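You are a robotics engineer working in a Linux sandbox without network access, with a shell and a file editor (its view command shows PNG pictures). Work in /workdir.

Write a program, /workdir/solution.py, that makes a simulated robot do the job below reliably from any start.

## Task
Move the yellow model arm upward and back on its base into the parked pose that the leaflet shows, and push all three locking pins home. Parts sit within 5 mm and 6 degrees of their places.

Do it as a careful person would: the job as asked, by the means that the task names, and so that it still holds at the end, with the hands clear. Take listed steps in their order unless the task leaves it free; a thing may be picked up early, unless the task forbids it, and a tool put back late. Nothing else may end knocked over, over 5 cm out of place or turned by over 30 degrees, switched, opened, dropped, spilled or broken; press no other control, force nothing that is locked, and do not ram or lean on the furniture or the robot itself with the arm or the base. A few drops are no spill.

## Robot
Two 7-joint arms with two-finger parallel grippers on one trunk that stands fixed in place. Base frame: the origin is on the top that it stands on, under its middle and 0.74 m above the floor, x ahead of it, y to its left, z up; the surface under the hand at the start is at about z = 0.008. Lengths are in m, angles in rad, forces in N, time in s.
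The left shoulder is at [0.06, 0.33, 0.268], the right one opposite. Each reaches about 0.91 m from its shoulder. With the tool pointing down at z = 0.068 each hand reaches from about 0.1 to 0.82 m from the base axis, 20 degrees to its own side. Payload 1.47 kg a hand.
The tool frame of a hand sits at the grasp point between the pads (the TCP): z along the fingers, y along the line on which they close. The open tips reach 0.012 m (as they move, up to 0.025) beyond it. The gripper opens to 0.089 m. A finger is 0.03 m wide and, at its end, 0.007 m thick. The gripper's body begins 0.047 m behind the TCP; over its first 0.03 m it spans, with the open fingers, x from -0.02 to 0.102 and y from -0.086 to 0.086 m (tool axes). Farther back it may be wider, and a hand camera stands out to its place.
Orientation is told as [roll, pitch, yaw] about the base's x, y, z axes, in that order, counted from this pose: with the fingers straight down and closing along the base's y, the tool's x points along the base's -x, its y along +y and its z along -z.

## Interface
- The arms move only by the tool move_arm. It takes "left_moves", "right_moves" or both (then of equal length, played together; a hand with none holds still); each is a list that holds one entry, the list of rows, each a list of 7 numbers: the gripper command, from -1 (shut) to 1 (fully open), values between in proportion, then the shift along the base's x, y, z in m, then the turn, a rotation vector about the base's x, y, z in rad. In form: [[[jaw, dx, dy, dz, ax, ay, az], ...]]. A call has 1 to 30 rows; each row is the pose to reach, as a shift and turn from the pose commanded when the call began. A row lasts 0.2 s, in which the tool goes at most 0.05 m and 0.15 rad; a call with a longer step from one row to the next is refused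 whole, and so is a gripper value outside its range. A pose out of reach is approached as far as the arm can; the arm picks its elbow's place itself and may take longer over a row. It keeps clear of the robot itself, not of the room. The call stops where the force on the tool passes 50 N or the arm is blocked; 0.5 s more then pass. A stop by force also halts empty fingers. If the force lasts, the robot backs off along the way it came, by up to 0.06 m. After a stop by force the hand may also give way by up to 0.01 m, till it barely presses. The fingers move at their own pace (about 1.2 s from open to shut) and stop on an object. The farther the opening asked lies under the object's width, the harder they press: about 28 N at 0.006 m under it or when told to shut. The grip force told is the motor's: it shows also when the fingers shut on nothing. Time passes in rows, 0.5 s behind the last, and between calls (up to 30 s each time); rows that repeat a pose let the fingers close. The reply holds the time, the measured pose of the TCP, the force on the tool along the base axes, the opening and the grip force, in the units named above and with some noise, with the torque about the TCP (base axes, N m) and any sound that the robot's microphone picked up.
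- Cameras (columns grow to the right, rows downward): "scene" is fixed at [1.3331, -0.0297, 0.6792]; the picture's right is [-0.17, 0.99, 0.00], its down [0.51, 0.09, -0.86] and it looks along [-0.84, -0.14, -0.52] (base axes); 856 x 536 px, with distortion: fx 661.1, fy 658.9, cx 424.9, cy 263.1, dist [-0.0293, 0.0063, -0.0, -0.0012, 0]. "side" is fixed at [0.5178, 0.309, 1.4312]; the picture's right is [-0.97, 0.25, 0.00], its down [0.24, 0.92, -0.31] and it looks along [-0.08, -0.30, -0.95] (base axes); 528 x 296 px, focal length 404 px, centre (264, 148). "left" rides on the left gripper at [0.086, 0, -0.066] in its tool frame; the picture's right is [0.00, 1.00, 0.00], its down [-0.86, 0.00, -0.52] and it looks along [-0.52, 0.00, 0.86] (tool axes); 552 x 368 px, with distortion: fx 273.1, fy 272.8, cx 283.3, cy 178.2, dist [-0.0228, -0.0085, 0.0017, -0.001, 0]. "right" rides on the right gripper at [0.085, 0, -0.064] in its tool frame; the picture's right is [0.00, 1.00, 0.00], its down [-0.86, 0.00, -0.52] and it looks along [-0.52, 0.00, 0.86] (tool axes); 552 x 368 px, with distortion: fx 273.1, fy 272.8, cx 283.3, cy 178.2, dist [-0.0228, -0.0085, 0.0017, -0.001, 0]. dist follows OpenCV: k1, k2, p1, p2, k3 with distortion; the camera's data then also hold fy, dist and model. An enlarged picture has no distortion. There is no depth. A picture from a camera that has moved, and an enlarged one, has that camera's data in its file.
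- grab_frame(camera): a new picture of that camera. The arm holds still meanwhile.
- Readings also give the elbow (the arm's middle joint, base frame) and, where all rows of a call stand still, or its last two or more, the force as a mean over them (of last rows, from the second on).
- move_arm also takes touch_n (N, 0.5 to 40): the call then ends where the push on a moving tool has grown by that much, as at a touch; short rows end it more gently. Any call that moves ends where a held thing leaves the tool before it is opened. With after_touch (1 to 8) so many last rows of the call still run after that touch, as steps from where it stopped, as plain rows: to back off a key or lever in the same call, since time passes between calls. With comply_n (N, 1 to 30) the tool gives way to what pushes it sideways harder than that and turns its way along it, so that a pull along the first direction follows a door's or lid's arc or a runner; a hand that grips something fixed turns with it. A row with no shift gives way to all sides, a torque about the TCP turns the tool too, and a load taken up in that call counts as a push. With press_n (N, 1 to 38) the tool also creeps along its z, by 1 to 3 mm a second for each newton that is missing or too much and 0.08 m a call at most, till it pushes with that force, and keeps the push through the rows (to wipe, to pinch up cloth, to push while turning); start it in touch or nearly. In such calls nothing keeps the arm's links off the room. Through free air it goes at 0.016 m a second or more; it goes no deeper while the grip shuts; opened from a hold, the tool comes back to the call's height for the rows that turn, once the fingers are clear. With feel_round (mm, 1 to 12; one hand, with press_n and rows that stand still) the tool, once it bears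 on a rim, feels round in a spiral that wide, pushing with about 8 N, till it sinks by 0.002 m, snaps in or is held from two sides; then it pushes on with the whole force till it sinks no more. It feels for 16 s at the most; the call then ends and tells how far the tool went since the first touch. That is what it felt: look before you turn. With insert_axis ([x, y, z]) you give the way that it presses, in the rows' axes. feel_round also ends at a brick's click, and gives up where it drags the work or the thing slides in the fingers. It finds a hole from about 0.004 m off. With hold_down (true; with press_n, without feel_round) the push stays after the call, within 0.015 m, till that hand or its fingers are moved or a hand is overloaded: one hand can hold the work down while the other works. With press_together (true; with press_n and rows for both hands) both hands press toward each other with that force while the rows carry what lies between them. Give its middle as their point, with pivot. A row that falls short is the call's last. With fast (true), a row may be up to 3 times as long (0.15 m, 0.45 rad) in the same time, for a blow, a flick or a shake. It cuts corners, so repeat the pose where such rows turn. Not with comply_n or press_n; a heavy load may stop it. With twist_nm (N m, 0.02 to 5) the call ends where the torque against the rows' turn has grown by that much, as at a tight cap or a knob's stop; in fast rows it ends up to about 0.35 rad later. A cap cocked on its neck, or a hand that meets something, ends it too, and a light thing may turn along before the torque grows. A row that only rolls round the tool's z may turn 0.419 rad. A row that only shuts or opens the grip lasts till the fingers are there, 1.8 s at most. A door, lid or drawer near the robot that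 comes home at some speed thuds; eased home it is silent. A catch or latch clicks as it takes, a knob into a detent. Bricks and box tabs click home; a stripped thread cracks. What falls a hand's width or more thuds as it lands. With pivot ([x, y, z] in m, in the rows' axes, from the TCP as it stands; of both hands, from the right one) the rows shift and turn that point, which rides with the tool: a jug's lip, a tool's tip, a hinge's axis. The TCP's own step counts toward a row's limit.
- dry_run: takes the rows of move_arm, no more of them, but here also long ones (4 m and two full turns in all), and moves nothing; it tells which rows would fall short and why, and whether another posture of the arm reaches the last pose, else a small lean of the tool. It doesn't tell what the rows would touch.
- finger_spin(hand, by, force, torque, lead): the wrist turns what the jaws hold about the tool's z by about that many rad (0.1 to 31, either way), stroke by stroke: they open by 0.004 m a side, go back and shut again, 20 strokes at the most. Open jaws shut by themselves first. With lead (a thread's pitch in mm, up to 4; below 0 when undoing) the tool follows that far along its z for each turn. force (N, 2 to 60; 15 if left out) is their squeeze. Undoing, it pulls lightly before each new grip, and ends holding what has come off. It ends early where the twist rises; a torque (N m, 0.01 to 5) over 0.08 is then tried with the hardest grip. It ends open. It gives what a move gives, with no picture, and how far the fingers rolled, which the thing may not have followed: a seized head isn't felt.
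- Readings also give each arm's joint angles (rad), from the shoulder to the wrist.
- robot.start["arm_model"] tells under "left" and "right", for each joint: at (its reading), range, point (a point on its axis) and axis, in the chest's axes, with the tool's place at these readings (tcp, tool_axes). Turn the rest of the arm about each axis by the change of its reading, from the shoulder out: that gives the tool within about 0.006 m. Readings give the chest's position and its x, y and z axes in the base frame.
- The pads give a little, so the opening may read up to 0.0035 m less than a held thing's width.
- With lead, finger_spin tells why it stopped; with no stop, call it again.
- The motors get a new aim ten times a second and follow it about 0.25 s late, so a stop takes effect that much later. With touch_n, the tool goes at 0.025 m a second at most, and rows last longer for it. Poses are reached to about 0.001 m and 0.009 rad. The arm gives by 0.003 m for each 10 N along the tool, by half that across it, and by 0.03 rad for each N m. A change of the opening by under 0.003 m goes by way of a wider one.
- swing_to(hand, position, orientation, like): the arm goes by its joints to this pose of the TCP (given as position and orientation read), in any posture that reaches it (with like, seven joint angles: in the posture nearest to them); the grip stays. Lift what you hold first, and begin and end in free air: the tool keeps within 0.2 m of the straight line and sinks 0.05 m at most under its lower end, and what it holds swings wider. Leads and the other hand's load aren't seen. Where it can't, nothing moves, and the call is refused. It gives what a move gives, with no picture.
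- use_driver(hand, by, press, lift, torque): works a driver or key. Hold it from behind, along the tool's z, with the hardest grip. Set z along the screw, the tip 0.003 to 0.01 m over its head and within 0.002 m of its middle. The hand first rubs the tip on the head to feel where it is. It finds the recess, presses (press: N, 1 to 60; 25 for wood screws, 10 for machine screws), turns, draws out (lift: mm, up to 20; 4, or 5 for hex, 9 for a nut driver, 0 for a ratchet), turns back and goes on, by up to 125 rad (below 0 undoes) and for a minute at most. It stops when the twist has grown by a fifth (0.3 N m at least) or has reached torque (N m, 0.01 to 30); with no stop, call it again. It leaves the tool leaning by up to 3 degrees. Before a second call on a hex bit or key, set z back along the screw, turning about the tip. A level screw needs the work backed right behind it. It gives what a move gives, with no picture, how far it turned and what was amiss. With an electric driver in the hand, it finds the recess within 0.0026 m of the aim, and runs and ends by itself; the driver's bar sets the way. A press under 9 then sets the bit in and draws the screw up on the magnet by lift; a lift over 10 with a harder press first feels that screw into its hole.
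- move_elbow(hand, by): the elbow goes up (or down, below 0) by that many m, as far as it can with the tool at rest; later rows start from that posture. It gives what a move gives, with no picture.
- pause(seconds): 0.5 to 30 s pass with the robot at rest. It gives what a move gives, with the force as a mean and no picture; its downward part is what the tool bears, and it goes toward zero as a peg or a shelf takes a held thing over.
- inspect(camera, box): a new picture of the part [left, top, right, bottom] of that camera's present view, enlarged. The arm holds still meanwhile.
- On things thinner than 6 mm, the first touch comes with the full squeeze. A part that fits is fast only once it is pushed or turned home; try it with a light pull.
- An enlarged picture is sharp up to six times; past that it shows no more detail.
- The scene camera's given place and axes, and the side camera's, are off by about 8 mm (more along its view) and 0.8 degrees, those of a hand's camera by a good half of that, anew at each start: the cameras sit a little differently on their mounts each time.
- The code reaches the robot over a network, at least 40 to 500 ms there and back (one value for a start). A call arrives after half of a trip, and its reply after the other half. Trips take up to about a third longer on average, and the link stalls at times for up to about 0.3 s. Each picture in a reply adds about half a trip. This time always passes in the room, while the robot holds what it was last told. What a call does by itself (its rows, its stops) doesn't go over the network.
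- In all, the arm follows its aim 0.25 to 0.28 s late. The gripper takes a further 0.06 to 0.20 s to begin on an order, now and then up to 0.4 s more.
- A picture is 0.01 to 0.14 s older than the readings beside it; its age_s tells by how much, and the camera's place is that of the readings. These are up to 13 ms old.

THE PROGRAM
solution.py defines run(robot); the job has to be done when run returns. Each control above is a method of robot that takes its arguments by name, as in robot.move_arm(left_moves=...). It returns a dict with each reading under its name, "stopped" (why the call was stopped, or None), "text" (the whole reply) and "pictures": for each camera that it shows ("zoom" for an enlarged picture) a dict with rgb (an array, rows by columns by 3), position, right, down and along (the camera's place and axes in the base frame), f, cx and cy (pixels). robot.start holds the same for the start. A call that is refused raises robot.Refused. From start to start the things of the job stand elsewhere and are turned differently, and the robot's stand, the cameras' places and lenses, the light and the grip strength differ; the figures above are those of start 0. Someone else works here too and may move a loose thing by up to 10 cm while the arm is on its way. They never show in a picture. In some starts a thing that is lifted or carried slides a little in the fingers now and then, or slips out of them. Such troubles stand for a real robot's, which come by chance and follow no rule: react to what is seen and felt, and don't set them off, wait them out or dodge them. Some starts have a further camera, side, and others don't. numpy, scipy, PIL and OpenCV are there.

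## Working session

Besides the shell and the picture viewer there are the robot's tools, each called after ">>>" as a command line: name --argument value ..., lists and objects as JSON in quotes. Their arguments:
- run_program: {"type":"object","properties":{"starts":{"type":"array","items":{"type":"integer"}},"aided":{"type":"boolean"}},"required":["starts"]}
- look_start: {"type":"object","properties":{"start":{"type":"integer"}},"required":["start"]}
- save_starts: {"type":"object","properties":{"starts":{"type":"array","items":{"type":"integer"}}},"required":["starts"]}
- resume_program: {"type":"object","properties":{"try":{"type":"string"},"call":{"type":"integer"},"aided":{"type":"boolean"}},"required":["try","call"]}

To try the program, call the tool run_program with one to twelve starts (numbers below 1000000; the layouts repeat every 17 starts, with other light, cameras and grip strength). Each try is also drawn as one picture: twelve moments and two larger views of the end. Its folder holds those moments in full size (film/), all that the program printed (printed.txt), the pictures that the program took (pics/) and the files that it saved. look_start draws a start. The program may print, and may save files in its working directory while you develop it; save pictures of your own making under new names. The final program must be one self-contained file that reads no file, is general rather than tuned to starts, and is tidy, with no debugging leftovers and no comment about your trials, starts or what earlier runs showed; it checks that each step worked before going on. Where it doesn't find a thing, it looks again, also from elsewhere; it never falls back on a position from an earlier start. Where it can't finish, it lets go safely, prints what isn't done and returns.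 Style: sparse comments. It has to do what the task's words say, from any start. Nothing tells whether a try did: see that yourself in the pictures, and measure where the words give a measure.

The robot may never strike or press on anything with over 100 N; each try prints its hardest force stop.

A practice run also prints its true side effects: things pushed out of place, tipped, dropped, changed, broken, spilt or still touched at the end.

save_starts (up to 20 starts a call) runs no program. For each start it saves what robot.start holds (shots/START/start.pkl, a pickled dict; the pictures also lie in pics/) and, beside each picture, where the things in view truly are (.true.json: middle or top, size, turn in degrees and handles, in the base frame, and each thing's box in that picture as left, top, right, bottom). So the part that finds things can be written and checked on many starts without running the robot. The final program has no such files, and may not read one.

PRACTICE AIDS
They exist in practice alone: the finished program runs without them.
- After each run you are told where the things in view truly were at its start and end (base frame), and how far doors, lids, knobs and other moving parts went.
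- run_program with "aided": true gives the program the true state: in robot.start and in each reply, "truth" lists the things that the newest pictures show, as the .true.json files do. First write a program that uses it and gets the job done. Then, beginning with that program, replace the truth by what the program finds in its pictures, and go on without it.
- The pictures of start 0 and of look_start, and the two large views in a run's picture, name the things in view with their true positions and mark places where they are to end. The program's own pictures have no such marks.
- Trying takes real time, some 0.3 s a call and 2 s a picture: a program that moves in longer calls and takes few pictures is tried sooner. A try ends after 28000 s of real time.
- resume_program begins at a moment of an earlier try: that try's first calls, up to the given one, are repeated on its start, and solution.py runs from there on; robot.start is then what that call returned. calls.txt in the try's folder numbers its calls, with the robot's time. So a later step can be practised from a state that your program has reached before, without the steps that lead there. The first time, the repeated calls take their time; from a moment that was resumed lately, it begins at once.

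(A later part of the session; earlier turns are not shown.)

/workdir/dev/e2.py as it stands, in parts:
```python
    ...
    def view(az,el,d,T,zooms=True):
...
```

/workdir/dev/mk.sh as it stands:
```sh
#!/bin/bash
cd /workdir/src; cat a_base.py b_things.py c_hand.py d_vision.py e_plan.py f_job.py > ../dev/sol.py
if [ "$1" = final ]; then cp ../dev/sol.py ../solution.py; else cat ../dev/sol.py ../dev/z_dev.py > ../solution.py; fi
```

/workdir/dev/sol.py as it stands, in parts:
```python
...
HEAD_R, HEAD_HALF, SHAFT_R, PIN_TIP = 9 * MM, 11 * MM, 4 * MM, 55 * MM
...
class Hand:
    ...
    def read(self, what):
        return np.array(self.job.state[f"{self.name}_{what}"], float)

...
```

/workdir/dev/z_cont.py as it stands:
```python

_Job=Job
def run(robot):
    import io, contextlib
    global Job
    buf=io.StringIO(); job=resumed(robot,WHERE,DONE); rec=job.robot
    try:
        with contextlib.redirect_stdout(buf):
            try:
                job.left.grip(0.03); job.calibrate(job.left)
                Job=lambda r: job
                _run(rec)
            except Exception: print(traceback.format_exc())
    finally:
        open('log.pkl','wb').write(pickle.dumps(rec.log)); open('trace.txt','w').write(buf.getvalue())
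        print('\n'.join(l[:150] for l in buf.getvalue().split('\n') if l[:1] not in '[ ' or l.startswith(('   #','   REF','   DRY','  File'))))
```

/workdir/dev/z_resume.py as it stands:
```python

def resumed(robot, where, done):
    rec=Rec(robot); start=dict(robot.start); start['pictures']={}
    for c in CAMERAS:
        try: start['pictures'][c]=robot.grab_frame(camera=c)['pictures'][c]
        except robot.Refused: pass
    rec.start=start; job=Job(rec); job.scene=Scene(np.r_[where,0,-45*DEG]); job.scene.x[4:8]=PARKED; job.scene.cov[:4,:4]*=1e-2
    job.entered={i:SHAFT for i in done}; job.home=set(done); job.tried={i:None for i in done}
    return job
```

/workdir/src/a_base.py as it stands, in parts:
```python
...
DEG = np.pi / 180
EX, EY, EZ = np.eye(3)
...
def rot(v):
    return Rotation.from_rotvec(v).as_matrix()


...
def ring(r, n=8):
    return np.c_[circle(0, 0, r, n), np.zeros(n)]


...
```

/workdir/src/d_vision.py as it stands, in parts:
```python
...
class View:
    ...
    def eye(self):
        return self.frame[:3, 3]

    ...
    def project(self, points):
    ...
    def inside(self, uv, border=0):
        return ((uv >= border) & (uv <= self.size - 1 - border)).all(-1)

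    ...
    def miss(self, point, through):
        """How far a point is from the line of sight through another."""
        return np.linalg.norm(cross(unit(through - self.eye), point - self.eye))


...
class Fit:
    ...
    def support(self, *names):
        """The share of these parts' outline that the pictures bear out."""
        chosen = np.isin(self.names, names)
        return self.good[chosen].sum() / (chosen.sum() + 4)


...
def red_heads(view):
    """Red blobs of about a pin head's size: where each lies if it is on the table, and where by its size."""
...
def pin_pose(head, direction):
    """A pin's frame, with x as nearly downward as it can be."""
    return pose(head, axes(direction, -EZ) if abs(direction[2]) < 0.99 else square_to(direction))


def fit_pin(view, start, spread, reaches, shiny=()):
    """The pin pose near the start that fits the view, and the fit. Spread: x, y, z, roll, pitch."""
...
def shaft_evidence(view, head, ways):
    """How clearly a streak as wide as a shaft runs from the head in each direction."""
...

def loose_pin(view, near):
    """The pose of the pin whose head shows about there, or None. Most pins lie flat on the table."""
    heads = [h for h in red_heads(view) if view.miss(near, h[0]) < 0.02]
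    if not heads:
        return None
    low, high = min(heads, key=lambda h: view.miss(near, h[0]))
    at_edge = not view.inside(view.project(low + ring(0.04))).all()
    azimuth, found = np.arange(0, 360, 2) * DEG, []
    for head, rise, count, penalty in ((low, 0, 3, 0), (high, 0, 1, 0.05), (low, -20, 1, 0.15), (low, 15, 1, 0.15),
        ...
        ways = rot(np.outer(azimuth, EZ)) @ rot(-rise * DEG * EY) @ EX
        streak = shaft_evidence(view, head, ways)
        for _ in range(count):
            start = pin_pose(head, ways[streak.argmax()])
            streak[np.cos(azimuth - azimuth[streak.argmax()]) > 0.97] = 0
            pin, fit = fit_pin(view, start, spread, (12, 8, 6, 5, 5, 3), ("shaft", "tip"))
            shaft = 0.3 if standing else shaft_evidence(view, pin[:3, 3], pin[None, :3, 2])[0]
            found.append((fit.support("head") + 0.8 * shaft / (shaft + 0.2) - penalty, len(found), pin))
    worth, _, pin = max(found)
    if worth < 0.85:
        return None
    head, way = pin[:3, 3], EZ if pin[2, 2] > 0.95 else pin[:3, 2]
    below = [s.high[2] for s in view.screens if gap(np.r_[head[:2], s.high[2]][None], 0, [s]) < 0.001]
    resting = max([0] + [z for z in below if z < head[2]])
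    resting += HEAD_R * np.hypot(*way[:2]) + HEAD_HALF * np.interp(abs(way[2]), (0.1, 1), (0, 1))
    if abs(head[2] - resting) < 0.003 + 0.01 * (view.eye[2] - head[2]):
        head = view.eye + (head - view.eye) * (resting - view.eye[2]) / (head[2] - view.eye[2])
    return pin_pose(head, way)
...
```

View /tmp/s.png

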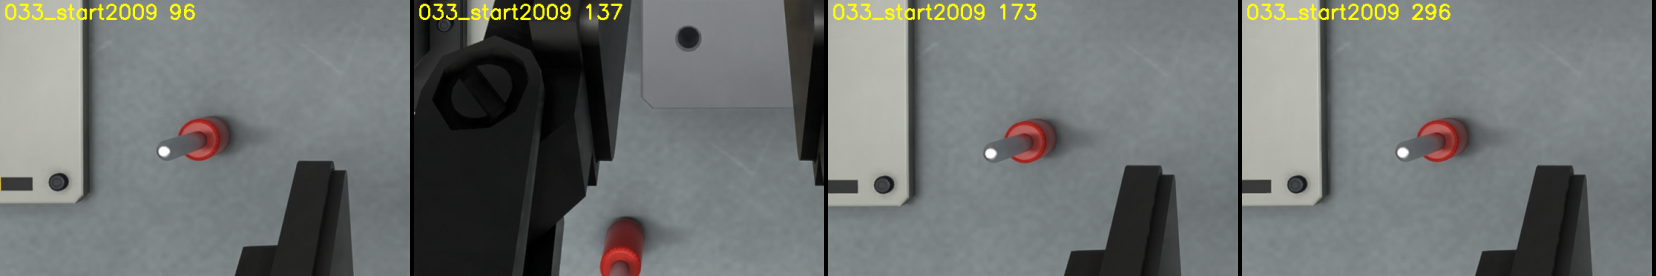

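```bash
cd /workdir; python3 - <<'E'
s=open('src/d_vision.py').read()
a=s.index('def loose_pin('); b=s.index('    worth, _, pin = max(found)\n    if worth < 0.85')
s=s[:a]+'''def pin_guesses(view, low, high):
    """Groups of poses for a pin whose head is at either place, each with a penalty for being rare."""
    def along_streaks(head, rise, count):
        azimuth = np.arange(0, 360, 2) * DEG
        ways = rot(np.outer(azimuth, EZ)) @ rot(-rise * DEG * EY) @ EX
        streak = shaft_evidence(view, head, ways)
        for _ in range(count):
            best = streak.argmax()
            streak[np.cos(azimuth - azimuth[best]) > 0.97] = 0
            yield pin_pose(head, ways[best])

    yield along_streaks(low, 0, 3), 0
    standing = view.eye + (low - view.eye) * (view.eye[2] - HEAD_HALF) / (view.eye[2] - HEAD_R)
    yield [pin_pose(standing + shift, EZ) for shift in (0, *ring(0.0015, 4))], 0.15
    if view.inside(view.project(low + ring(0.04))).all():
        for head, rise, count, penalty in ((high, 0, 1, 0.05), (low, -20, 1, 0.15), (low, 15, 1, 0.15),
                                           (high, 40, 2, 0.2), (high, -45, 2, 0.2)):
            yield along_streaks(head, rise, count), penalty


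def loose_pin(view, near):
    """The pose of the pin whose head shows about there, or None."""
    heads = [h for h in red_heads(view) if view.miss(near, h[0]) < 0.02]
    if not heads:
        return None
    found = []
    for guesses, penalty in pin_guesses(view, *min(heads, key=lambda h: view.miss(near, h[0]))):
        for guess in guesses:
            standing = guess[2, 2] > 0.95
            spread = (0.003, 0.003, 0.004, 0.02, 0.02) if standing else (0.003, 0.004, 0.004, 0.3, 0.08)
            pin, fit = fit_pin(view, guess, spread, (12, 8, 6, 5, 5, 3), ("shaft", "tip"))
            shaft = 0.3 if standing else shaft_evidence(view, pin[:3, 3], pin[None, :3, 2])[0]
            found.append((fit.support("head") + 0.8 * shaft / (shaft + 0.2) - penalty, len(found), pin))
        if max(found)[0] > 1.2:
            break
'''+s[b:]
open('src/d_vision.py','w').write(s)
E
dev/mk.sh; cd dev; ls ../runs/0{18,19,20,21,24,26,33}_*/log.pkl | OMP_NUM_THREADS=1 timeout 560 xargs -P2 -n3 python3 t23.py | grep -v "log.pkl\|heads" | head -70
```

```text
./runs/018_start7 75 old None new None
./runs/018_start7 76 old (11.9, -42) new (11.2, -42)
/runs/019_start15 84 old (6.1, 20) new (6.1, 20)
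/runs/020_start33 176 old (5.7, -12) new (5.9, -12)
/runs/021_start20 281 old (6.3, -19) new None
/runs/020_start28 188 old None new None
/runs/020_start28 256 old (31.6, -43) new None
/runs/020_start28 266 old None new None
/runs/020_start28 281 old (24.1, -45) new None
/runs/020_start28 291 old (77.2, -44) new None
/runs/020_start28 298 old (5.5, -5) new (5.6, -4)
/runs/020_start28 313 old (24.5, -45) new None
/runs/020_start28 323 old (87.0, -43) new None
/runs/020_start28 330 old (11.3, -1) new (11.4, -1)
/runs/020_start28 346 old None new None
/runs/020_start28 361 old (35.5, -44) new None
/runs/020_start28 371 old (27.3, -44) new None
/runs/020_start28 381 old (44.8, -43) new None
/runs/020_start28 391 old None new None
/runs/020_start28 406 old (85.9, -43) new None
/runs/020_start28 413 old (8.8, -2) new (8.8, -2)
/runs/020_start28 429 old None new None
/runs/026_start24 81 old (5.3, -18) new (5.1, -18)
/runs/026_start24 82 old None new None
uns/033_start2009 17 old None new (0.5, 0)
uns/033_start2009 96 old None new (0.5, 0)
uns/033_start2009 118 old None new (0.5, 0)
uns/033_start2009 126 old None new (0.7, 0)
uns/033_start2009 151 old None new (0.5, 0)
uns/033_start2009 173 old None new (0.5, 0)
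uns/033_start2009 193 old None new (0.6, 0)
uns/033_start2009 201 old None new (0.8, 0)
uns/033_start2009 223 old None new (0.4, 0)
uns/033_start2009 241 old None new (0.4, 0)
uns/033_start2009 261 old None new (0.6, 0)
uns/033_start2009 278 old None new (0.6, 0)
uns/033_start2009 296 old None new (0.4, 0)
```

```bash
cd /workdir; dev/mk.sh; cat dev/z_resume.py dev/z_cont.py >> solution.py; echo 'WHERE,DONE=(0.325,-0.113),[0]' >> solution.py; python3 -c "import ast;ast.parse(open('solution.py').read())"
```

```text
(no output)
```

>>> resume_program --try "031_start2009" --call 184 --aided true

```text
start 2009: the program ran to its end; ended at 642 s after 143 calls; force stops 0; side effects: none; picture: runs/034_start2009/film.png
truly, at the start (base frame, m): locking pin middle [0.108, -0.1, 0.009], turned -162.0 degrees; locking pin middle [0.276, 0.113, 0.009], turned -139.0 degrees; locking pin middle [0.272, 0.002, 0.009], turned -44.0 degrees; model upper arm middle [0.389, -0.12, 0.172], turned to -55.0 degrees (shut -55.0, open 18.0); model forearm middle [0.468, -0.174, 0.196], turned to -98.0 degrees (shut -148.0, open -60.0); model turret middle [0.319, -0.121, 0.1], turned to 28.0 degrees (shut -40.0, open 60.0); model wrist middle [0.522, -0.162, 0.08], turned to -27.0 degrees (shut -50.0, open 35.0); locking pin rack middle [0.191, 0.092, 0.017], turned 135.0 degrees
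truly, at the end (base frame, m): locking pin middle [0.304, -0.073, 0.26], turned 135.0 degrees; locking pin middle [0.328, -0.097, 0.157], turned -46.0 degrees; locking pin middle [0.325, -0.04, 0.062], turned -56.0 degrees; model upper arm middle [0.317, -0.087, 0.201], turned to 18.3 degrees (shut -55.0, open 18.0); model wrist middle [0.386, -0.158, 0.198], turned to 34.7 degrees (shut -50.0, open 35.0); model forearm middle [0.294, -0.105, 0.268], turned to -148.3 degrees (shut -148.0, open -60.0); model turret middle [0.316, -0.118, 0.1], turned to 0.0 degrees (shut -40.0, open 60.0); locking pin rack middle [0.191, 0.092, 0.017], turned 135.0 degrees; leaflet middle [0.308, -0.642, 0.133], turned 116.0 degrees
truly, parts that move: model upper arm turns from -55 (shut) to 18 (open) degrees: -55 at the start, -55 to 18.3 on the way, 18.3 at the end; model forearm turns from -148 (shut) to -60 (open) degrees: -98 at the start, -148.3 to -98 on the way, -148.3 at the end; model turret turns from -40 (shut) to 60 (open) degrees: 28 at the start, -0 to 28 on the way, 0 at the end; model wrist turns from -50 (shut) to 35 (open) degrees: -27 at the start, -27 to 35.1 on the way, 34.7 at the end
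The model arm is parked and its three pins are home.
```

```bash
cd /workdir; cut -c1-170 runs/034_start2009/trace.txt
```

```text
[16 382s cpu0.9] measure_pin left  [-160.8  154.5   11. ] h0 r90 err [-0.2 -0.3  0. ] tilt 0.0/180 yaw 18.0
[16 382s cpu1.1] scan left  pins 1 rack [-240.    48.8]
[24 394s cpu0.2] measure_pin left  [-181.4 -135.     9. ] h-27 r1 err [ 0.4 -0.5  0.2] tilt 89.4/90 yaw -0.3
[24 394s cpu0.4] scan left  pins 2 rack [-238.9   49. ]
   grasp left [-160.8  154.5   11. ] h0 r90 tilt -45 way [ 0.7 -0.  -0.7] roll 30 open 0.024 cost 2.84 [ 1.  -0.1  0.4  2.6 -0.8  1.1  2.5]
[30 413s cpu0.9] measure_pin left  [-160.5  154.5   11. ] h0 r90 err [-0.  -0.5  0. ] tilt 0.0/180 yaw 18.0
[30 413s cpu1.1] scan left  pins 2 rack [-238.9   49. ]
[36 424s cpu1.2] pick left  True w 0.008
   joints off 0.04 step 0.10
[41 438s cpu0.0] lay_down left  
[41 438s cpu13.3] shift_pin 1  
[47 445s cpu0.2] measure_pin left  [-178.8  139.8    9. ] h90 r0 err [ 0.3 -0.3  0.1] tilt 89.7/90 yaw 0.2
[47 445s cpu0.4] scan left  pins 2 rack [-240.    48.9]
   grasp left [-178.8  139.8    9. ] h90 r0 tilt 20 way [-0.9  0.   0.3] roll 0 open 0.032 cost 0.00 [ 0.9 -0.2  0.1  2.7 -0.4  0.8 -1. ]
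[53 454s cpu0.2] measure_pin left  [-179.3  139.8    9. ] h90 r-2 err [-0.1  0.1 -0.6] tilt 88.5/90 yaw 0.2
[53 454s cpu0.4] scan left  pins 2 rack [-240.    48.9]
[59 464s cpu0.5] pick left  True w 0.0175
   joints off 0.01 step 0.18
   held: sup [0.65, 0.7, 0.67] shift [0.7 0.  1. ] pitch 0.2 err [-0.7 -1.4 -0.4] tilt 89.7/90 yaw -0.1
[66 484s cpu0.2] insert 1  depth 27.7 psi 240
   guarded 6 STOP short 10.9 F [ 0.6 -0.6  0.5]
[70 494s cpu0.0] push_home 1  
[75 503s cpu0.2] scan left  pins 1 rack [-240.3   49. ]
   grasp left [-181.4 -135.     9. ] h-27 r1 tilt 0 way [1. 0. 0.] roll 0 open 0.032 cost 0.00 [ 1.2 -0.   0.3  2.4  0.   0.7  0.2]
[84 543s cpu0.2] measure_pin left  [-181.5 -134.9    9. ] h-27 r0 err [ 0.4 -0.4  0.1] tilt 89.6/90 yaw -0.6
[84 543s cpu0.4] scan left  pins 1 rack [-239.    48.3]
[90 554s cpu0.6] pick left  True w 0.0175
   joints off 0.02 step 0.13
   guarded 3 STOP short 1.2 F [-0.2 -0.4 -0.3]
[95 568s cpu0.0] lay_down left  
[95 568s cpu28.2] shift_pin 2  
[100 572s cpu0.2] measure_pin left  [-178.9  140.     9. ] h-135 r-0 err [-0.2  0.4 -0. ] tilt 89.9/90 yaw -0.1
[100 572s cpu0.4] scan left  pins 1 rack [-240.2   48.9]
   grasp left [-178.9  140.     9. ] h-135 r-0 tilt 20 way [-0.9  0.   0.3] roll 0 open 0.032 cost 0.00 [ 0.7  0.  -0.1  2.4  0.2  1.   0.4]
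[107 582s cpu0.2] measure_pin left  [-178.5  139.7    9. ] h-135 r-2 err [-0.2 -0.2 -0.7] tilt 88.2/90 yaw -0.0
[107 582s cpu0.4] scan left  pins 1 rack [-238.    51.6]
[113 593s cpu0.5] pick left  True w 0.0181
   joints off 0.03 step 0.11
   held: sup [0.69, 0.71, 0.69] shift [0.7 0.  2.1] pitch -0.7 err [-1.1 -1.4 -0.7] tilt 89.4/90 yaw -0.3
[119 611s cpu0.2] insert 2  depth 28.4 psi 240
   guarded 6 STOP short 11.2 F [1.1 0.7 0.3]
[123 621s cpu0.0] push_home 2  
[139 641s cpu4.4] measure_joints  [  -0.1   18.4 -148.2   35.5] [0.0, 18.3, -148.3, 34.7] [ 325.6 -113.4    0.1]
   seated 0.044
   seated 0.044
   seated 0.044
[139 641s cpu4.6] check_model  
The model arm is parked and its three pins are home.
```

```bash
cd /workdir; dev/mk.sh final; cp solution.py dev/final_v3.py; rm -rf dev/src_v3; cp -r src dev/src_v3; awk 'length>120' solution.py; python3 -m pyflakes solution.py 2>/dev/null; cd dev; seq 0 16 | OMP_NUM_THREADS=1 timeout 570 xargs -P2 -n1 python3 sim.py 2>&1 | sort -n | cut -c1-150
```

```text
0 None ok 20s L(-211,153,16) L(-360,6,-135) L(-202,-83,149)shift0.0 L(-260,140,-135) 
1 None ok 72s L(-197,116,103) L(-271,-36,178)shiftE1.1 L(-180,140,180) L(-102,-133,180)shift0.0 L(-200,-60,-90) 
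2 None ok 13s L(-145,167,163) L(-228,143,164) L(-235,-15,-153) 
3 None ok 75s L(-182,-134,-27)shift0.0 L(-200,-60,135) L(-216,127,-4) L(-118,22,91)shiftE1.1 L(-180,140,180) 
4 None ok 44s L(-222,188,-137) L(-372,134,-32)shift0.5 L(-180,140,90) L(-253,-58,1)shiftE1.1 L(-200,-60,0) 
5 None ok 6s L(-167,104,77) L(-343,173,132) L(-194,-121,70)shift0.3 L(-260,120,-90) 
6 None ok 11s L(-192,-99,67) L(-154,115,167)shift0.0 L(-260,140,-135) L(-322,-62,-33)shift0.9 L(-260,140,-135) 
7 None ok 9s L(-210,192,-169) L(-297,180,-15) L(-143,-61,-111)shift0.3 L(-260,140,-135) 
8 None ok 49s L(-221,159,-168) L(-168,-87,-3)shift0.0 L(-180,140,-135) L(-392,151,-7)shift0.8 L(-180,140,90) 
9 None ok 9s L(-211,233,-87) L(-234,182,-74) L(-345,141,91) 
10 None ok 34s L(-195,153,93) L(-124,118,-52) L(-394,12,-55)shiftE1.1 L(-180,140,135) 
11 None ok 12s L(-149,139,10) L(-338,186,-91) L(-231,-34,155) 
12 None ok 6s L(-354,36,109) L(-212,-135,-132) L(-402,22,-33) 
13 None ok 13s L(-285,-64,-167) L(-171,-47,-114) L(-181,3,-145)shiftE1.3 L(-260,140,135) 
14 None ok 55s L(-176,123,148) L(-321,124,30)shift0.3 L(-180,140,180) L(-434,-10,-14)shift0.3 L(-180,140,-135) 
15 None ok 8s L(-141,-20,63) L(-281,270,-113) L(-349,46,-132) 
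16 None ok 11s L(-206,-55,34) L(-295,151,87) L(-185,128,2) 
```

>>> run_program --starts '[2012,2013,2014,2015,2016,2017]'

```text
start 2012: the program ran to its end; ended at 310 s after 187 calls; force stops 0; side effects: none; picture: runs/035_start2012/film.png
truly, at the start (base frame, m): locking pin middle [0.21, -0.11, 0.009], turned -68.0 degrees; locking pin middle [0.357, 0.025, 0.009], turned 32.0 degrees; locking pin middle [0.129, -0.022, 0.009], turned -168.0 degrees; model forearm middle [0.538, -0.245, 0.196], turned to -98.0 degrees (shut -148.0, open -60.0); model upper arm middle [0.46, -0.19, 0.172], turned to -55.0 degrees (shut -55.0, open 18.0); model turret middle [0.39, -0.192, 0.1], turned to 28.0 degrees (shut -40.0, open 60.0); model wrist middle [0.593, -0.233, 0.08], turned to -27.0 degrees (shut -50.0, open 35.0); locking pin rack middle [0.262, 0.021, 0.017], turned 135.0 degrees; leaflet middle [0.5, -0.677, 0.133], turned 133.0 degrees
truly, at the end (base frame, m): locking pin middle [0.396, -0.111, 0.062], turned -21.0 degrees; locking pin middle [0.398, -0.168, 0.157], turned 135.0 degrees; locking pin middle [0.374, -0.144, 0.26], turned 136.0 degrees; model upper arm middle [0.388, -0.158, 0.201], turned to 18.3 degrees (shut -55.0, open 18.0); locking pin rack middle [0.262, 0.021, 0.017], turned 135.0 degrees; model forearm middle [0.364, -0.175, 0.268], turned to -148.3 degrees (shut -148.0, open -60.0); model turret middle [0.387, -0.188, 0.1], turned to 0.1 degrees (shut -40.0, open 60.0); model wrist middle [0.456, -0.228, 0.197], turned to 34.0 degrees (shut -50.0, open 35.0); leaflet middle [0.5, -0.677, 0.133], turned 133.0 degrees
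truly, parts that move: model forearm turns from -148 (shut) to -60 (open) degrees: -98 at the start, -148.3 to -98 on the way, -148.3 at the end; model upper arm turns from -55 (shut) to 18 (open) degrees: -55 at the start, -55 to 18.3 on the way, 18.3 at the end; model turret turns from -40 (shut) to 60 (open) degrees: 28 at the start, 0.1 to 29.7 on the way, 0.1 at the end; model wrist turns from -50 (shut) to 35 (open) degrees: -27 at the start, -27.2 to 34.7 on the way, 34 at the end
The model arm is parked and its three pins are home.

start 2013: the program ran to its end; ended at 478 s after 237 calls; force stops 0; side effects: none; picture: runs/035_start2013/film.png
truly, at the start (base frame, m): locking pin middle [0.324, 0.134, 0.009], turned -150.0 degrees; locking pin middle [0.232, -0.135, 0.009], turned 114.0 degrees; locking pin middle [0.365, 0.113, 0.007], turned 56.0 degrees; model upper arm middle [0.46, -0.19, 0.172], turned to -55.0 degrees (shut -55.0, open 18.0); model turret middle [0.39, -0.192, 0.1], turned to 28.0 degrees (shut -40.0, open 60.0); model forearm middle [0.538, -0.245, 0.196], turned to -98.0 degrees (shut -148.0, open -60.0); model wrist middle [0.593, -0.233, 0.08], turned to -27.0 degrees (shut -50.0, open 35.0); locking pin rack middle [0.262, 0.021, 0.017], turned 135.0 degrees
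truly, at the end (base frame, m): locking pin middle [0.396, -0.11, 0.062], turned -55.0 degrees; locking pin middle [0.398, -0.168, 0.157], turned 136.0 degrees; locking pin middle [0.374, -0.144, 0.26], turned -45.0 degrees; model upper arm middle [0.388, -0.158, 0.201], turned to 18.3 degrees (shut -55.0, open 18.0); locking pin rack middle [0.262, 0.021, 0.017], turned 135.0 degrees; model forearm middle [0.364, -0.175, 0.268], turned to -148.3 degrees (shut -148.0, open -60.0); model turret middle [0.387, -0.188, 0.1], turned to -0.1 degrees (shut -40.0, open 60.0); model wrist middle [0.456, -0.229, 0.197], turned to 34.5 degrees (shut -50.0, open 35.0); leaflet middle [0.38, -0.71, 0.133], turned 125.0 degrees
truly, parts that move: model upper arm turns from -55 (shut) to 18 (open) degrees: -55 at the start, -55 to 18.3 on the way, 18.3 at the end; model turret turns from -40 (shut) to 60 (open) degrees: 28 at the start, -0.2 to 29.4 on the way, -0.1 at the end; model forearm turns from -148 (shut) to -60 (open) degrees: -98 at the start, -148.3 to -98 on the way, -148.3 at the end; model wrist turns from -50 (shut) to 35 (open) degrees: -27 at the start, -27.8 to 35.1 on the way, 34.5 at the end
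the left hand was stopped: stopped in row 23 (left hand): the held thing left the tool; the commanded pose is now the measured one
The model arm is parked and its three pins are home.

start 2014: the program ran to its end; ended at 437 s after 222 calls; force stops 0; side effects: none; picture: runs/035_start2014/film.png
truly, at the start (base frame, m): locking pin middle [0.16, -0.072, 0.009], turned -138.0 degrees; locking pin middle [0.168, 0.254, 0.009], turned -142.0 degrees; locking pin middle [0.263, 0.168, 0.009], turned 57.0 degrees; model upper arm middle [0.389, -0.12, 0.172], turned to -55.0 degrees (shut -55.0, open 18.0); model forearm middle [0.468, -0.174, 0.196], turned to -98.0 degrees (shut -148.0, open -60.0); model turret middle [0.319, -0.121, 0.1], turned to 28.0 degrees (shut -40.0, open 60.0); model wrist middle [0.522, -0.162, 0.08], turned to -27.0 degrees (shut -50.0, open 35.0); locking pin rack middle [0.191, 0.092, 0.017], turned 135.0 degrees
truly, at the end (base frame, m): locking pin middle [0.304, -0.073, 0.26], turned 134.0 degrees; locking pin middle [0.328, -0.097, 0.157], turned 134.0 degrees; locking pin middle [0.325, -0.039, 0.062], turned -83.0 degrees; model upper arm middle [0.317, -0.087, 0.201], turned to 18.3 degrees (shut -55.0, open 18.0); locking pin rack middle [0.191, 0.092, 0.017], turned 135.0 degrees; model forearm middle [0.294, -0.105, 0.268], turned to -148.3 degrees (shut -148.0, open -60.0); model turret middle [0.316, -0.118, 0.1], turned to -0.1 degrees (shut -40.0, open 60.0); model wrist middle [0.386, -0.158, 0.197], turned to 34.2 degrees (shut -50.0, open 35.0); leaflet middle [0.368, -0.61, 0.133], turned 138.0 degrees
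truly, parts that move: model upper arm turns from -55 (shut) to 18 (open) degrees: -55 at the start, -55 to 18.3 on the way, 18.3 at the end; model forearm turns from -148 (shut) to -60 (open) degrees: -98 at the start, -148.3 to -98 on the way, -148.3 at the end; model turret turns from -40 (shut) to 60 (open) degrees: 28 at the start, -0.3 to 29.1 on the way, -0.1 at the end; model wrist turns from -50 (shut) to 35 (open) degrees: -27 at the start, -27.8 to 34.9 on the way, 34.2 at the end
The model arm is parked and its three pins are home.

start 2015: the program ran to its end; ended at 314 s after 192 calls; force stops 0; side effects: none; picture: runs/035_start2015/film.png
truly, at the start (base frame, m): locking pin middle [0.267, 0.175, 0.009], turned -44.0 degrees; locking pin middle [0.349, 0.091, 0.009], turned 151.0 degrees; locking pin middle [0.397, 0.114, 0.009], turned 138.0 degrees; model upper arm middle [0.46, -0.19, 0.172], turned to -55.0 degrees (shut -55.0, open 18.0); model turret middle [0.39, -0.192, 0.1], turned to 28.0 degrees (shut -40.0, open 60.0); model forearm middle [0.538, -0.245, 0.196], turned to -98.0 degrees (shut -148.0, open -60.0); model wrist middle [0.593, -0.233, 0.08], turned to -27.0 degrees (shut -50.0, open 35.0); locking pin rack middle [0.262, 0.021, 0.017], turned 135.0 degrees
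truly, at the end (base frame, m): locking pin middle [0.396, -0.11, 0.062], turned -29.0 degrees; locking pin middle [0.374, -0.144, 0.26], turned 136.0 degrees; locking pin middle [0.398, -0.168, 0.157], turned -46.0 degrees; model upper arm middle [0.388, -0.158, 0.201], turned to 18.3 degrees (shut -55.0, open 18.0); locking pin rack middle [0.262, 0.021, 0.017], turned 135.0 degrees; model forearm middle [0.364, -0.175, 0.268], turned to -148.3 degrees (shut -148.0, open -60.0); model turret middle [0.387, -0.188, 0.1], turned to 0.0 degrees (shut -40.0, open 60.0); model wrist middle [0.456, -0.228, 0.197], turned to 34.2 degrees (shut -50.0, open 35.0); leaflet middle [0.58, -0.616, 0.133], turned 144.0 degrees
truly, parts that move: model upper arm turns from -55 (shut) to 18 (open) degrees: -55 at the start, -55 to 18.3 on the way, 18.3 at the end; model turret turns from -40 (shut) to 60 (open) degrees: 28 at the start, 0 to 30.2 on the way, 0 at the end; model forearm turns from -148 (shut) to -60 (open) degrees: -98 at the start, -148.3 to -98 on the way, -148.3 at the end; model wrist turns from -50 (shut) to 35 (open) degrees: -27 at the start, -28.3 to 34.8 on the way, 34.2 at the end
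The model arm is parked and its three pins are home.

start 2016: the program ran to its end; ended at 352 s after 201 calls; force stops 0; side effects: none; picture: runs/035_start2016/film.png
truly, at the start (base frame, m): locking pin middle [0.051, 0.152, 0.009], turned 170.0 degrees; locking pin middle [0.31, 0.149, 0.009], turned -42.0 degrees; locking pin middle [0.318, 0.036, 0.011], turned 173.0 degrees; model upper arm middle [0.389, -0.12, 0.172], turned to -55.0 degrees (shut -55.0, open 18.0); model forearm middle [0.468, -0.174, 0.196], turned to -98.0 degrees (shut -148.0, open -60.0); model turret middle [0.319, -0.121, 0.1], turned to 28.0 degrees (shut -40.0, open 60.0); model wrist middle [0.522, -0.162, 0.08], turned to -27.0 degrees (shut -50.0, open 35.0); locking pin rack middle [0.191, 0.092, 0.017], turned 135.0 degrees
truly, at the end (base frame, m): locking pin middle [0.304, -0.073, 0.26], turned 134.0 degrees; locking pin middle [0.326, -0.04, 0.062], turned -55.0 degrees; locking pin middle [0.328, -0.097, 0.157], turned 138.0 degrees; model upper arm middle [0.317, -0.087, 0.201], turned to 18.3 degrees (shut -55.0, open 18.0); locking pin rack middle [0.191, 0.092, 0.017], turned 135.0 degrees; model forearm middle [0.294, -0.105, 0.268], turned to -148.3 degrees (shut -148.0, open -60.0); model turret middle [0.316, -0.118, 0.1], turned to 0.0 degrees (shut -40.0, open 60.0); model wrist middle [0.386, -0.158, 0.197], turned to 33.3 degrees (shut -50.0, open 35.0); leaflet middle [0.61, -0.59, 0.133], turned 144.0 degrees
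truly, parts that move: model upper arm turns from -55 (shut) to 18 (open) degrees: -55 at the start, -55 to 18.3 on the way, 18.3 at the end; model forearm turns from -148 (shut) to -60 (open) degrees: -98 at the start, -148.3 to -98 on the way, -148.3 at the end; model turret turns from -40 (shut) to 60 (open) degrees: 28 at the start, 0 to 29.3 on the way, 0 at the end; model wrist turns from -50 (shut) to 35 (open) degrees: -27 at the start, -27.2 to 34.9 on the way, 33.3 at the end
The model arm is parked and its three pins are home.

start 2017: the program ran to its end; ended at 329 s after 165 calls; force stops 0; side effects: none; picture: runs/035_start2017/film.png
truly, at the start (base frame, m): locking pin middle [0.407, 0.007, 0.011], turned -125.0 degrees; locking pin middle [0.273, 0.171, 0.009], turned 134.0 degrees; locking pin middle [0.201, -0.024, 0.009], turned 20.0 degrees; model upper arm middle [0.46, -0.19, 0.172], turned to -55.0 degrees (shut -55.0, open 18.0); model turret middle [0.39, -0.192, 0.1], turned to 28.0 degrees (shut -40.0, open 60.0); model forearm middle [0.538, -0.245, 0.196], turned to -98.0 degrees (shut -148.0, open -60.0); model wrist middle [0.593, -0.233, 0.08], turned to -27.0 degrees (shut -50.0, open 35.0); locking pin rack middle [0.262, 0.021, 0.017], turned 135.0 degrees
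truly, at the end (base frame, m): locking pin middle [0.396, -0.111, 0.062], turned -45.0 degrees; locking pin middle [0.398, -0.168, 0.157], turned 135.0 degrees; locking pin middle [0.374, -0.144, 0.26], turned 135.0 degrees; model upper arm middle [0.388, -0.158, 0.201], turned to 18.3 degrees (shut -55.0, open 18.0); locking pin rack middle [0.262, 0.021, 0.017], turned 135.0 degrees; model forearm middle [0.364, -0.175, 0.268], turned to -148.3 degrees (shut -148.0, open -60.0); model turret middle [0.387, -0.188, 0.1], turned to 0.1 degrees (shut -40.0, open 60.0); model wrist middle [0.456, -0.228, 0.197], turned to 34.6 degrees (shut -50.0, open 35.0); leaflet middle [0.652, -0.64, 0.133], turned 139.0 degrees
truly, parts that move: model upper arm turns from -55 (shut) to 18 (open) degrees: -55 at the start, -55 to 18.3 on the way, 18.3 at the end; model turret turns from -40 (shut) to 60 (open) degrees: 28 at the start, 0.1 to 29.8 on the way, 0.1 at the end; model forearm turns from -148 (shut) to -60 (open) degrees: -98 at the start, -148.3 to -98 on the way, -148.3 at the end; model wrist turns from -50 (shut) to 35 (open) degrees: -27 at the start, -27.8 to 35.3 on the way, 34.6 at the end
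The model arm is parked and its three pins are home.
```

>>> run_program --starts '[2018,2019,2020,2021,2022,2023]'

```text
start 2018: the program ran to its end; ended at 321 s after 168 calls; force stops 0; side effects: none; picture: runs/036_start2018/film.png
truly, at the start (base frame, m): locking pin middle [0.129, -0.131, 0.009], turned 93.0 degrees; locking pin middle [0.132, 0.094, 0.009], turned -168.0 degrees; locking pin middle [0.181, 0.112, 0.009], turned -26.0 degrees; model forearm middle [0.538, -0.245, 0.196], turned to -98.0 degrees (shut -148.0, open -60.0); model upper arm middle [0.46, -0.19, 0.172], turned to -55.0 degrees (shut -55.0, open 18.0); locking pin rack middle [0.262, 0.021, 0.017], turned 135.0 degrees; model turret middle [0.39, -0.192, 0.1], turned to 28.0 degrees (shut -40.0, open 60.0); leaflet middle [0.53, -0.662, 0.133], turned 127.0 degrees; model wrist middle [0.593, -0.233, 0.08], turned to -27.0 degrees (shut -50.0, open 35.0)
truly, at the end (base frame, m): locking pin middle [0.374, -0.144, 0.26], turned 135.0 degrees; locking pin middle [0.396, -0.11, 0.062], turned 100.0 degrees; locking pin middle [0.398, -0.168, 0.157], turned 136.0 degrees; model upper arm middle [0.388, -0.158, 0.201], turned to 18.3 degrees (shut -55.0, open 18.0); locking pin rack middle [0.262, 0.021, 0.017], turned 135.0 degrees; model forearm middle [0.364, -0.175, 0.268], turned to -148.3 degrees (shut -148.0, open -60.0); model turret middle [0.387, -0.188, 0.1], turned to -0.0 degrees (shut -40.0, open 60.0); model wrist middle [0.456, -0.228, 0.197], turned to 33.8 degrees (shut -50.0, open 35.0); leaflet middle [0.53, -0.662, 0.133], turned 127.0 degrees
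truly, parts that move: model forearm turns from -148 (shut) to -60 (open) degrees: -98 at the start, -148.3 to -98 on the way, -148.3 at the end; model upper arm turns from -55 (shut) to 18 (open) degrees: -55 at the start, -55 to 18.3 on the way, 18.3 at the end; model turret turns from -40 (shut) to 60 (open) degrees: 28 at the start, -0.2 to 30.2 on the way, -0 at the end; model wrist turns from -50 (shut) to 35 (open) degrees: -27 at the start, -27.6 to 35.3 on the way, 33.8 at the end
The model arm is parked and its three pins are home.

start 2019: the program ran to its end; ended at 382 s after 184 calls; force stops 0; side effects: none; picture: runs/036_start2019/film.png
truly, at the start (base frame, m): locking pin middle [0.221, -0.104, 0.009], turned 111.0 degrees; locking pin middle [0.131, -0.016, 0.009], turned 58.0 degrees; locking pin middle [0.248, -0.05, 0.009], turned 80.0 degrees; model forearm middle [0.538, -0.245, 0.196], turned to -98.0 degrees (shut -148.0, open -60.0); model upper arm middle [0.46, -0.19, 0.172], turned to -55.0 degrees (shut -55.0, open 18.0); model turret middle [0.39, -0.192, 0.1], turned to 28.0 degrees (shut -40.0, open 60.0); model wrist middle [0.593, -0.233, 0.08], turned to -27.0 degrees (shut -50.0, open 35.0); locking pin rack middle [0.262, 0.021, 0.017], turned 135.0 degrees; leaflet middle [0.482, -0.636, 0.133], turned 133.0 degrees
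truly, at the end (base frame, m): locking pin middle [0.399, -0.168, 0.157], turned 135.0 degrees; locking pin middle [0.396, -0.111, 0.062], turned -28.0 degrees; locking pin middle [0.374, -0.144, 0.26], turned 135.0 degrees; model upper arm middle [0.388, -0.158, 0.201], turned to 18.3 degrees (shut -55.0, open 18.0); locking pin rack middle [0.262, 0.021, 0.017], turned 135.0 degrees; model forearm middle [0.364, -0.175, 0.268], turned to -148.3 degrees (shut -148.0, open -60.0); model turret middle [0.387, -0.188, 0.1], turned to -0.1 degrees (shut -40.0, open 60.0); model wrist middle [0.456, -0.229, 0.197], turned to 34.1 degrees (shut -50.0, open 35.0); leaflet middle [0.482, -0.636, 0.133], turned 133.0 degrees
truly, parts that move: model forearm turns from -148 (shut) to -60 (open) degrees: -98 at the start, -148.3 to -98 on the way, -148.3 at the end; model upper arm turns from -55 (shut) to 18 (open) degrees: -55 at the start, -55 to 18.3 on the way, 18.3 at the end; model turret turns from -40 (shut) to 60 (open) degrees: 28 at the start, -0.2 to 28.9 on the way, -0.1 at the end; model wrist turns from -50 (shut) to 35 (open) degrees: -27 at the start, -27.4 to 34.7 on the way, 34.1 at the end
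The model arm is parked and its three pins are home.

start 2020: the program ran to its end; ended at 416 s after 228 calls; force stops 0; side effects: none; picture: runs/036_start2020/film.png
truly, at the start (base frame, m): locking pin middle [0.283, 0.12, 0.009], turned 13.0 degrees; locking pin middle [0.207, 0.196, 0.009], turned -105.0 degrees; locking pin middle [0.022, 0.168, 0.009], turned -149.0 degrees; model upper arm middle [0.389, -0.12, 0.172], turned to -55.0 degrees (shut -55.0, open 18.0); model forearm middle [0.468, -0.174, 0.196], turned to -98.0 degrees (shut -148.0, open -60.0); model turret middle [0.319, -0.121, 0.1], turned to 28.0 degrees (shut -40.0, open 60.0); model wrist middle [0.522, -0.162, 0.08], turned to -27.0 degrees (shut -50.0, open 35.0); locking pin rack middle [0.191, 0.092, 0.017], turned 135.0 degrees
truly, at the end (base frame, m): locking pin middle [0.325, -0.039, 0.062], turned -81.0 degrees; locking pin middle [0.304, -0.073, 0.26], turned 134.0 degrees; locking pin middle [0.328, -0.097, 0.157], turned 134.0 degrees; model upper arm middle [0.317, -0.087, 0.201], turned to 18.3 degrees (shut -55.0, open 18.0); locking pin rack middle [0.191, 0.092, 0.017], turned 135.0 degrees; model forearm middle [0.294, -0.105, 0.268], turned to -148.3 degrees (shut -148.0, open -60.0); model turret middle [0.316, -0.118, 0.1], turned to 0.1 degrees (shut -40.0, open 60.0); model wrist middle [0.386, -0.158, 0.197], turned to 34.3 degrees (shut -50.0, open 35.0); leaflet middle [0.574, -0.591, 0.133], turned 131.0 degrees
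truly, parts that move: model upper arm turns from -55 (shut) to 18 (open) degrees: -55 at the start, -55 to 18.3 on the way, 18.3 at the end; model forearm turns from -148 (shut) to -60 (open) degrees: -98 at the start, -148.3 to -98 on the way, -148.3 at the end; model turret turns from -40 (shut) to 60 (open) degrees: 28 at the start, 0.1 to 29.5 on the way, 0.1 at the end; model wrist turns from -50 (shut) to 35 (open) degrees: -27 at the start, -27.2 to 35.3 on the way, 34.3 at the end
The model arm is parked and its three pins are home.

start 2021: the program ran to its end; ended at 310 s after 195 calls; force stops 0; side effects: none; picture: runs/036_start2021/film.png
truly, at the start (base frame, m): locking pin middle [0.232, -0.021, 0.009], turned -72.0 degrees; locking pin middle [0.298, 0.269, 0.004], turned 112.0 degrees; locking pin middle [0.089, 0.165, 0.009], turned 93.0 degrees; model upper arm middle [0.389, -0.12, 0.172], turned to -55.0 degrees (shut -55.0, open 18.0); model forearm middle [0.468, -0.174, 0.196], turned to -98.0 degrees (shut -148.0, open -60.0); model turret middle [0.319, -0.121, 0.1], turned to 28.0 degrees (shut -40.0, open 60.0); model wrist middle [0.522, -0.162, 0.08], turned to -27.0 degrees (shut -50.0, open 35.0); locking pin rack middle [0.191, 0.092, 0.017], turned 135.0 degrees
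truly, at the end (base frame, m): locking pin middle [0.325, -0.039, 0.062], turned -84.0 degrees; locking pin middle [0.328, -0.097, 0.157], turned -42.0 degrees; locking pin middle [0.304, -0.073, 0.26], turned 136.0 degrees; model upper arm middle [0.317, -0.087, 0.201], turned to 18.3 degrees (shut -55.0, open 18.0); locking pin rack middle [0.191, 0.092, 0.017], turned 135.0 degrees; model forearm middle [0.294, -0.105, 0.269], turned to -147.7 degrees (shut -148.0, open -60.0); model turret middle [0.316, -0.118, 0.1], turned to 0.0 degrees (shut -40.0, open 60.0); model wrist middle [0.386, -0.158, 0.199], turned to 34.6 degrees (shut -50.0, open 35.0); leaflet middle [0.354, -0.577, 0.133], turned 130.0 degrees
truly, parts that move: model upper arm turns from -55 (shut) to 18 (open) degrees: -55 at the start, -55 to 18.3 on the way, 18.3 at the end; model forearm turns from -148 (shut) to -60 (open) degrees: -98 at the start, -148.3 to -98 on the way, -147.7 at the end; model turret turns from -40 (shut) to 60 (open) degrees: 28 at the start, -0.1 to 29.3 on the way, 0 at the end; model wrist turns from -50 (shut) to 35 (open) degrees: -27 at the start, -27.2 to 35.1 on the way, 34.6 at the end
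The model arm is parked and its three pins are home.

start 2022: the program ran to its end; ended at 325 s after 166 calls; force stops 0; side effects: none; picture: runs/036_start2022/film.png
truly, at the start (base frame, m): locking pin middle [0.233, -0.081, 0.009], turned -101.0 degrees; locking pin middle [0.372, 0.022, 0.009], turned -133.0 degrees; locking pin middle [0.311, 0.146, 0.009], turned -48.0 degrees; model upper arm middle [0.46, -0.19, 0.172], turned to -55.0 degrees (shut -55.0, open 18.0); model forearm middle [0.538, -0.245, 0.196], turned to -98.0 degrees (shut -148.0, open -60.0); model turret middle [0.39, -0.192, 0.1], turned to 28.0 degrees (shut -40.0, open 60.0); model wrist middle [0.593, -0.233, 0.08], turned to -27.0 degrees (shut -50.0, open 35.0); locking pin rack middle [0.262, 0.021, 0.017], turned 135.0 degrees
truly, at the end (base frame, m): locking pin middle [0.396, -0.11, 0.062], turned -52.0 degrees; locking pin middle [0.374, -0.144, 0.26], turned 135.0 degrees; locking pin middle [0.398, -0.168, 0.157], turned 136.0 degrees; model upper arm middle [0.388, -0.158, 0.201], turned to 18.3 degrees (shut -55.0, open 18.0); locking pin rack middle [0.262, 0.021, 0.017], turned 135.0 degrees; model forearm middle [0.364, -0.175, 0.268], turned to -148.3 degrees (shut -148.0, open -60.0); model turret middle [0.387, -0.188, 0.1], turned to -0.0 degrees (shut -40.0, open 60.0); model wrist middle [0.456, -0.228, 0.197], turned to 33.7 degrees (shut -50.0, open 35.0); leaflet middle [0.62, -0.641, 0.133], turned 135.0 degrees
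truly, parts that move: model upper arm turns from -55 (shut) to 18 (open) degrees: -55 at the start, -55 to 18.3 on the way, 18.3 at the end; model forearm turns from -148 (shut) to -60 (open) degrees: -98 at the start, -148.3 to -98 on the way, -148.3 at the end; model turret turns from -40 (shut) to 60 (open) degrees: 28 at the start, -0.1 to 30.1 on the way, -0 at the end; model wrist turns from -50 (shut) to 35 (open) degrees: -27 at the start, -27.4 to 35 on the way, 33.7 at the end
The model arm is parked and its three pins are home.

start 2023: the program ran to its end; ended at 318 s after 168 calls; force stops 0; side effects: none; picture: runs/036_start2023/film.png
truly, at the start (base frame, m): locking pin middle [0.124, 0.075, 0.009], turned 90.0 degrees; locking pin middle [0.189, -0.079, 0.009], turned 14.0 degrees; locking pin middle [0.374, 0.063, 0.009], turned -119.0 degrees; model upper arm middle [0.46, -0.19, 0.172], turned to -55.0 degrees (shut -55.0, open 18.0); model forearm middle [0.538, -0.245, 0.196], turned to -98.0 degrees (shut -148.0, open -60.0); model turret middle [0.39, -0.192, 0.1], turned to 28.0 degrees (shut -40.0, open 60.0); model wrist middle [0.593, -0.233, 0.08], turned to -27.0 degrees (shut -50.0, open 35.0); locking pin rack middle [0.262, 0.021, 0.017], turned 135.0 degrees; leaflet middle [0.502, -0.579, 0.133], turned 146.0 degrees
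truly, at the end (base frame, m): locking pin middle [0.398, -0.168, 0.157], turned 137.0 degrees; locking pin middle [0.374, -0.144, 0.26], turned 135.0 degrees; locking pin middle [0.396, -0.111, 0.062], turned -44.0 degrees; model upper arm middle [0.388, -0.158, 0.201], turned to 18.3 degrees (shut -55.0, open 18.0); locking pin rack middle [0.262, 0.021, 0.017], turned 135.0 degrees; model forearm middle [0.364, -0.175, 0.268], turned to -148.3 degrees (shut -148.0, open -60.0); model turret middle [0.387, -0.188, 0.1], turned to 0.1 degrees (shut -40.0, open 60.0); model wrist middle [0.456, -0.228, 0.197], turned to 34.2 degrees (shut -50.0, open 35.0); leaflet middle [0.502, -0.579, 0.133], turned 146.0 degrees
truly, parts that move: model upper arm turns from -55 (shut) to 18 (open) degrees: -55 at the start, -55 to 18.3 on the way, 18.3 at the end; model forearm turns from -148 (shut) to -60 (open) degrees: -98 at the start, -148.3 to -98 on the way, -148.3 at the end; model turret turns from -40 (shut) to 60 (open) degrees: 28 at the start, 0 to 29.2 on the way, 0.1 at the end; model wrist turns from -50 (shut) to 35 (open) degrees: -27 at the start, -27.8 to 34.9 on the way, 34.2 at the end
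The model arm is parked and its three pins are home.
```

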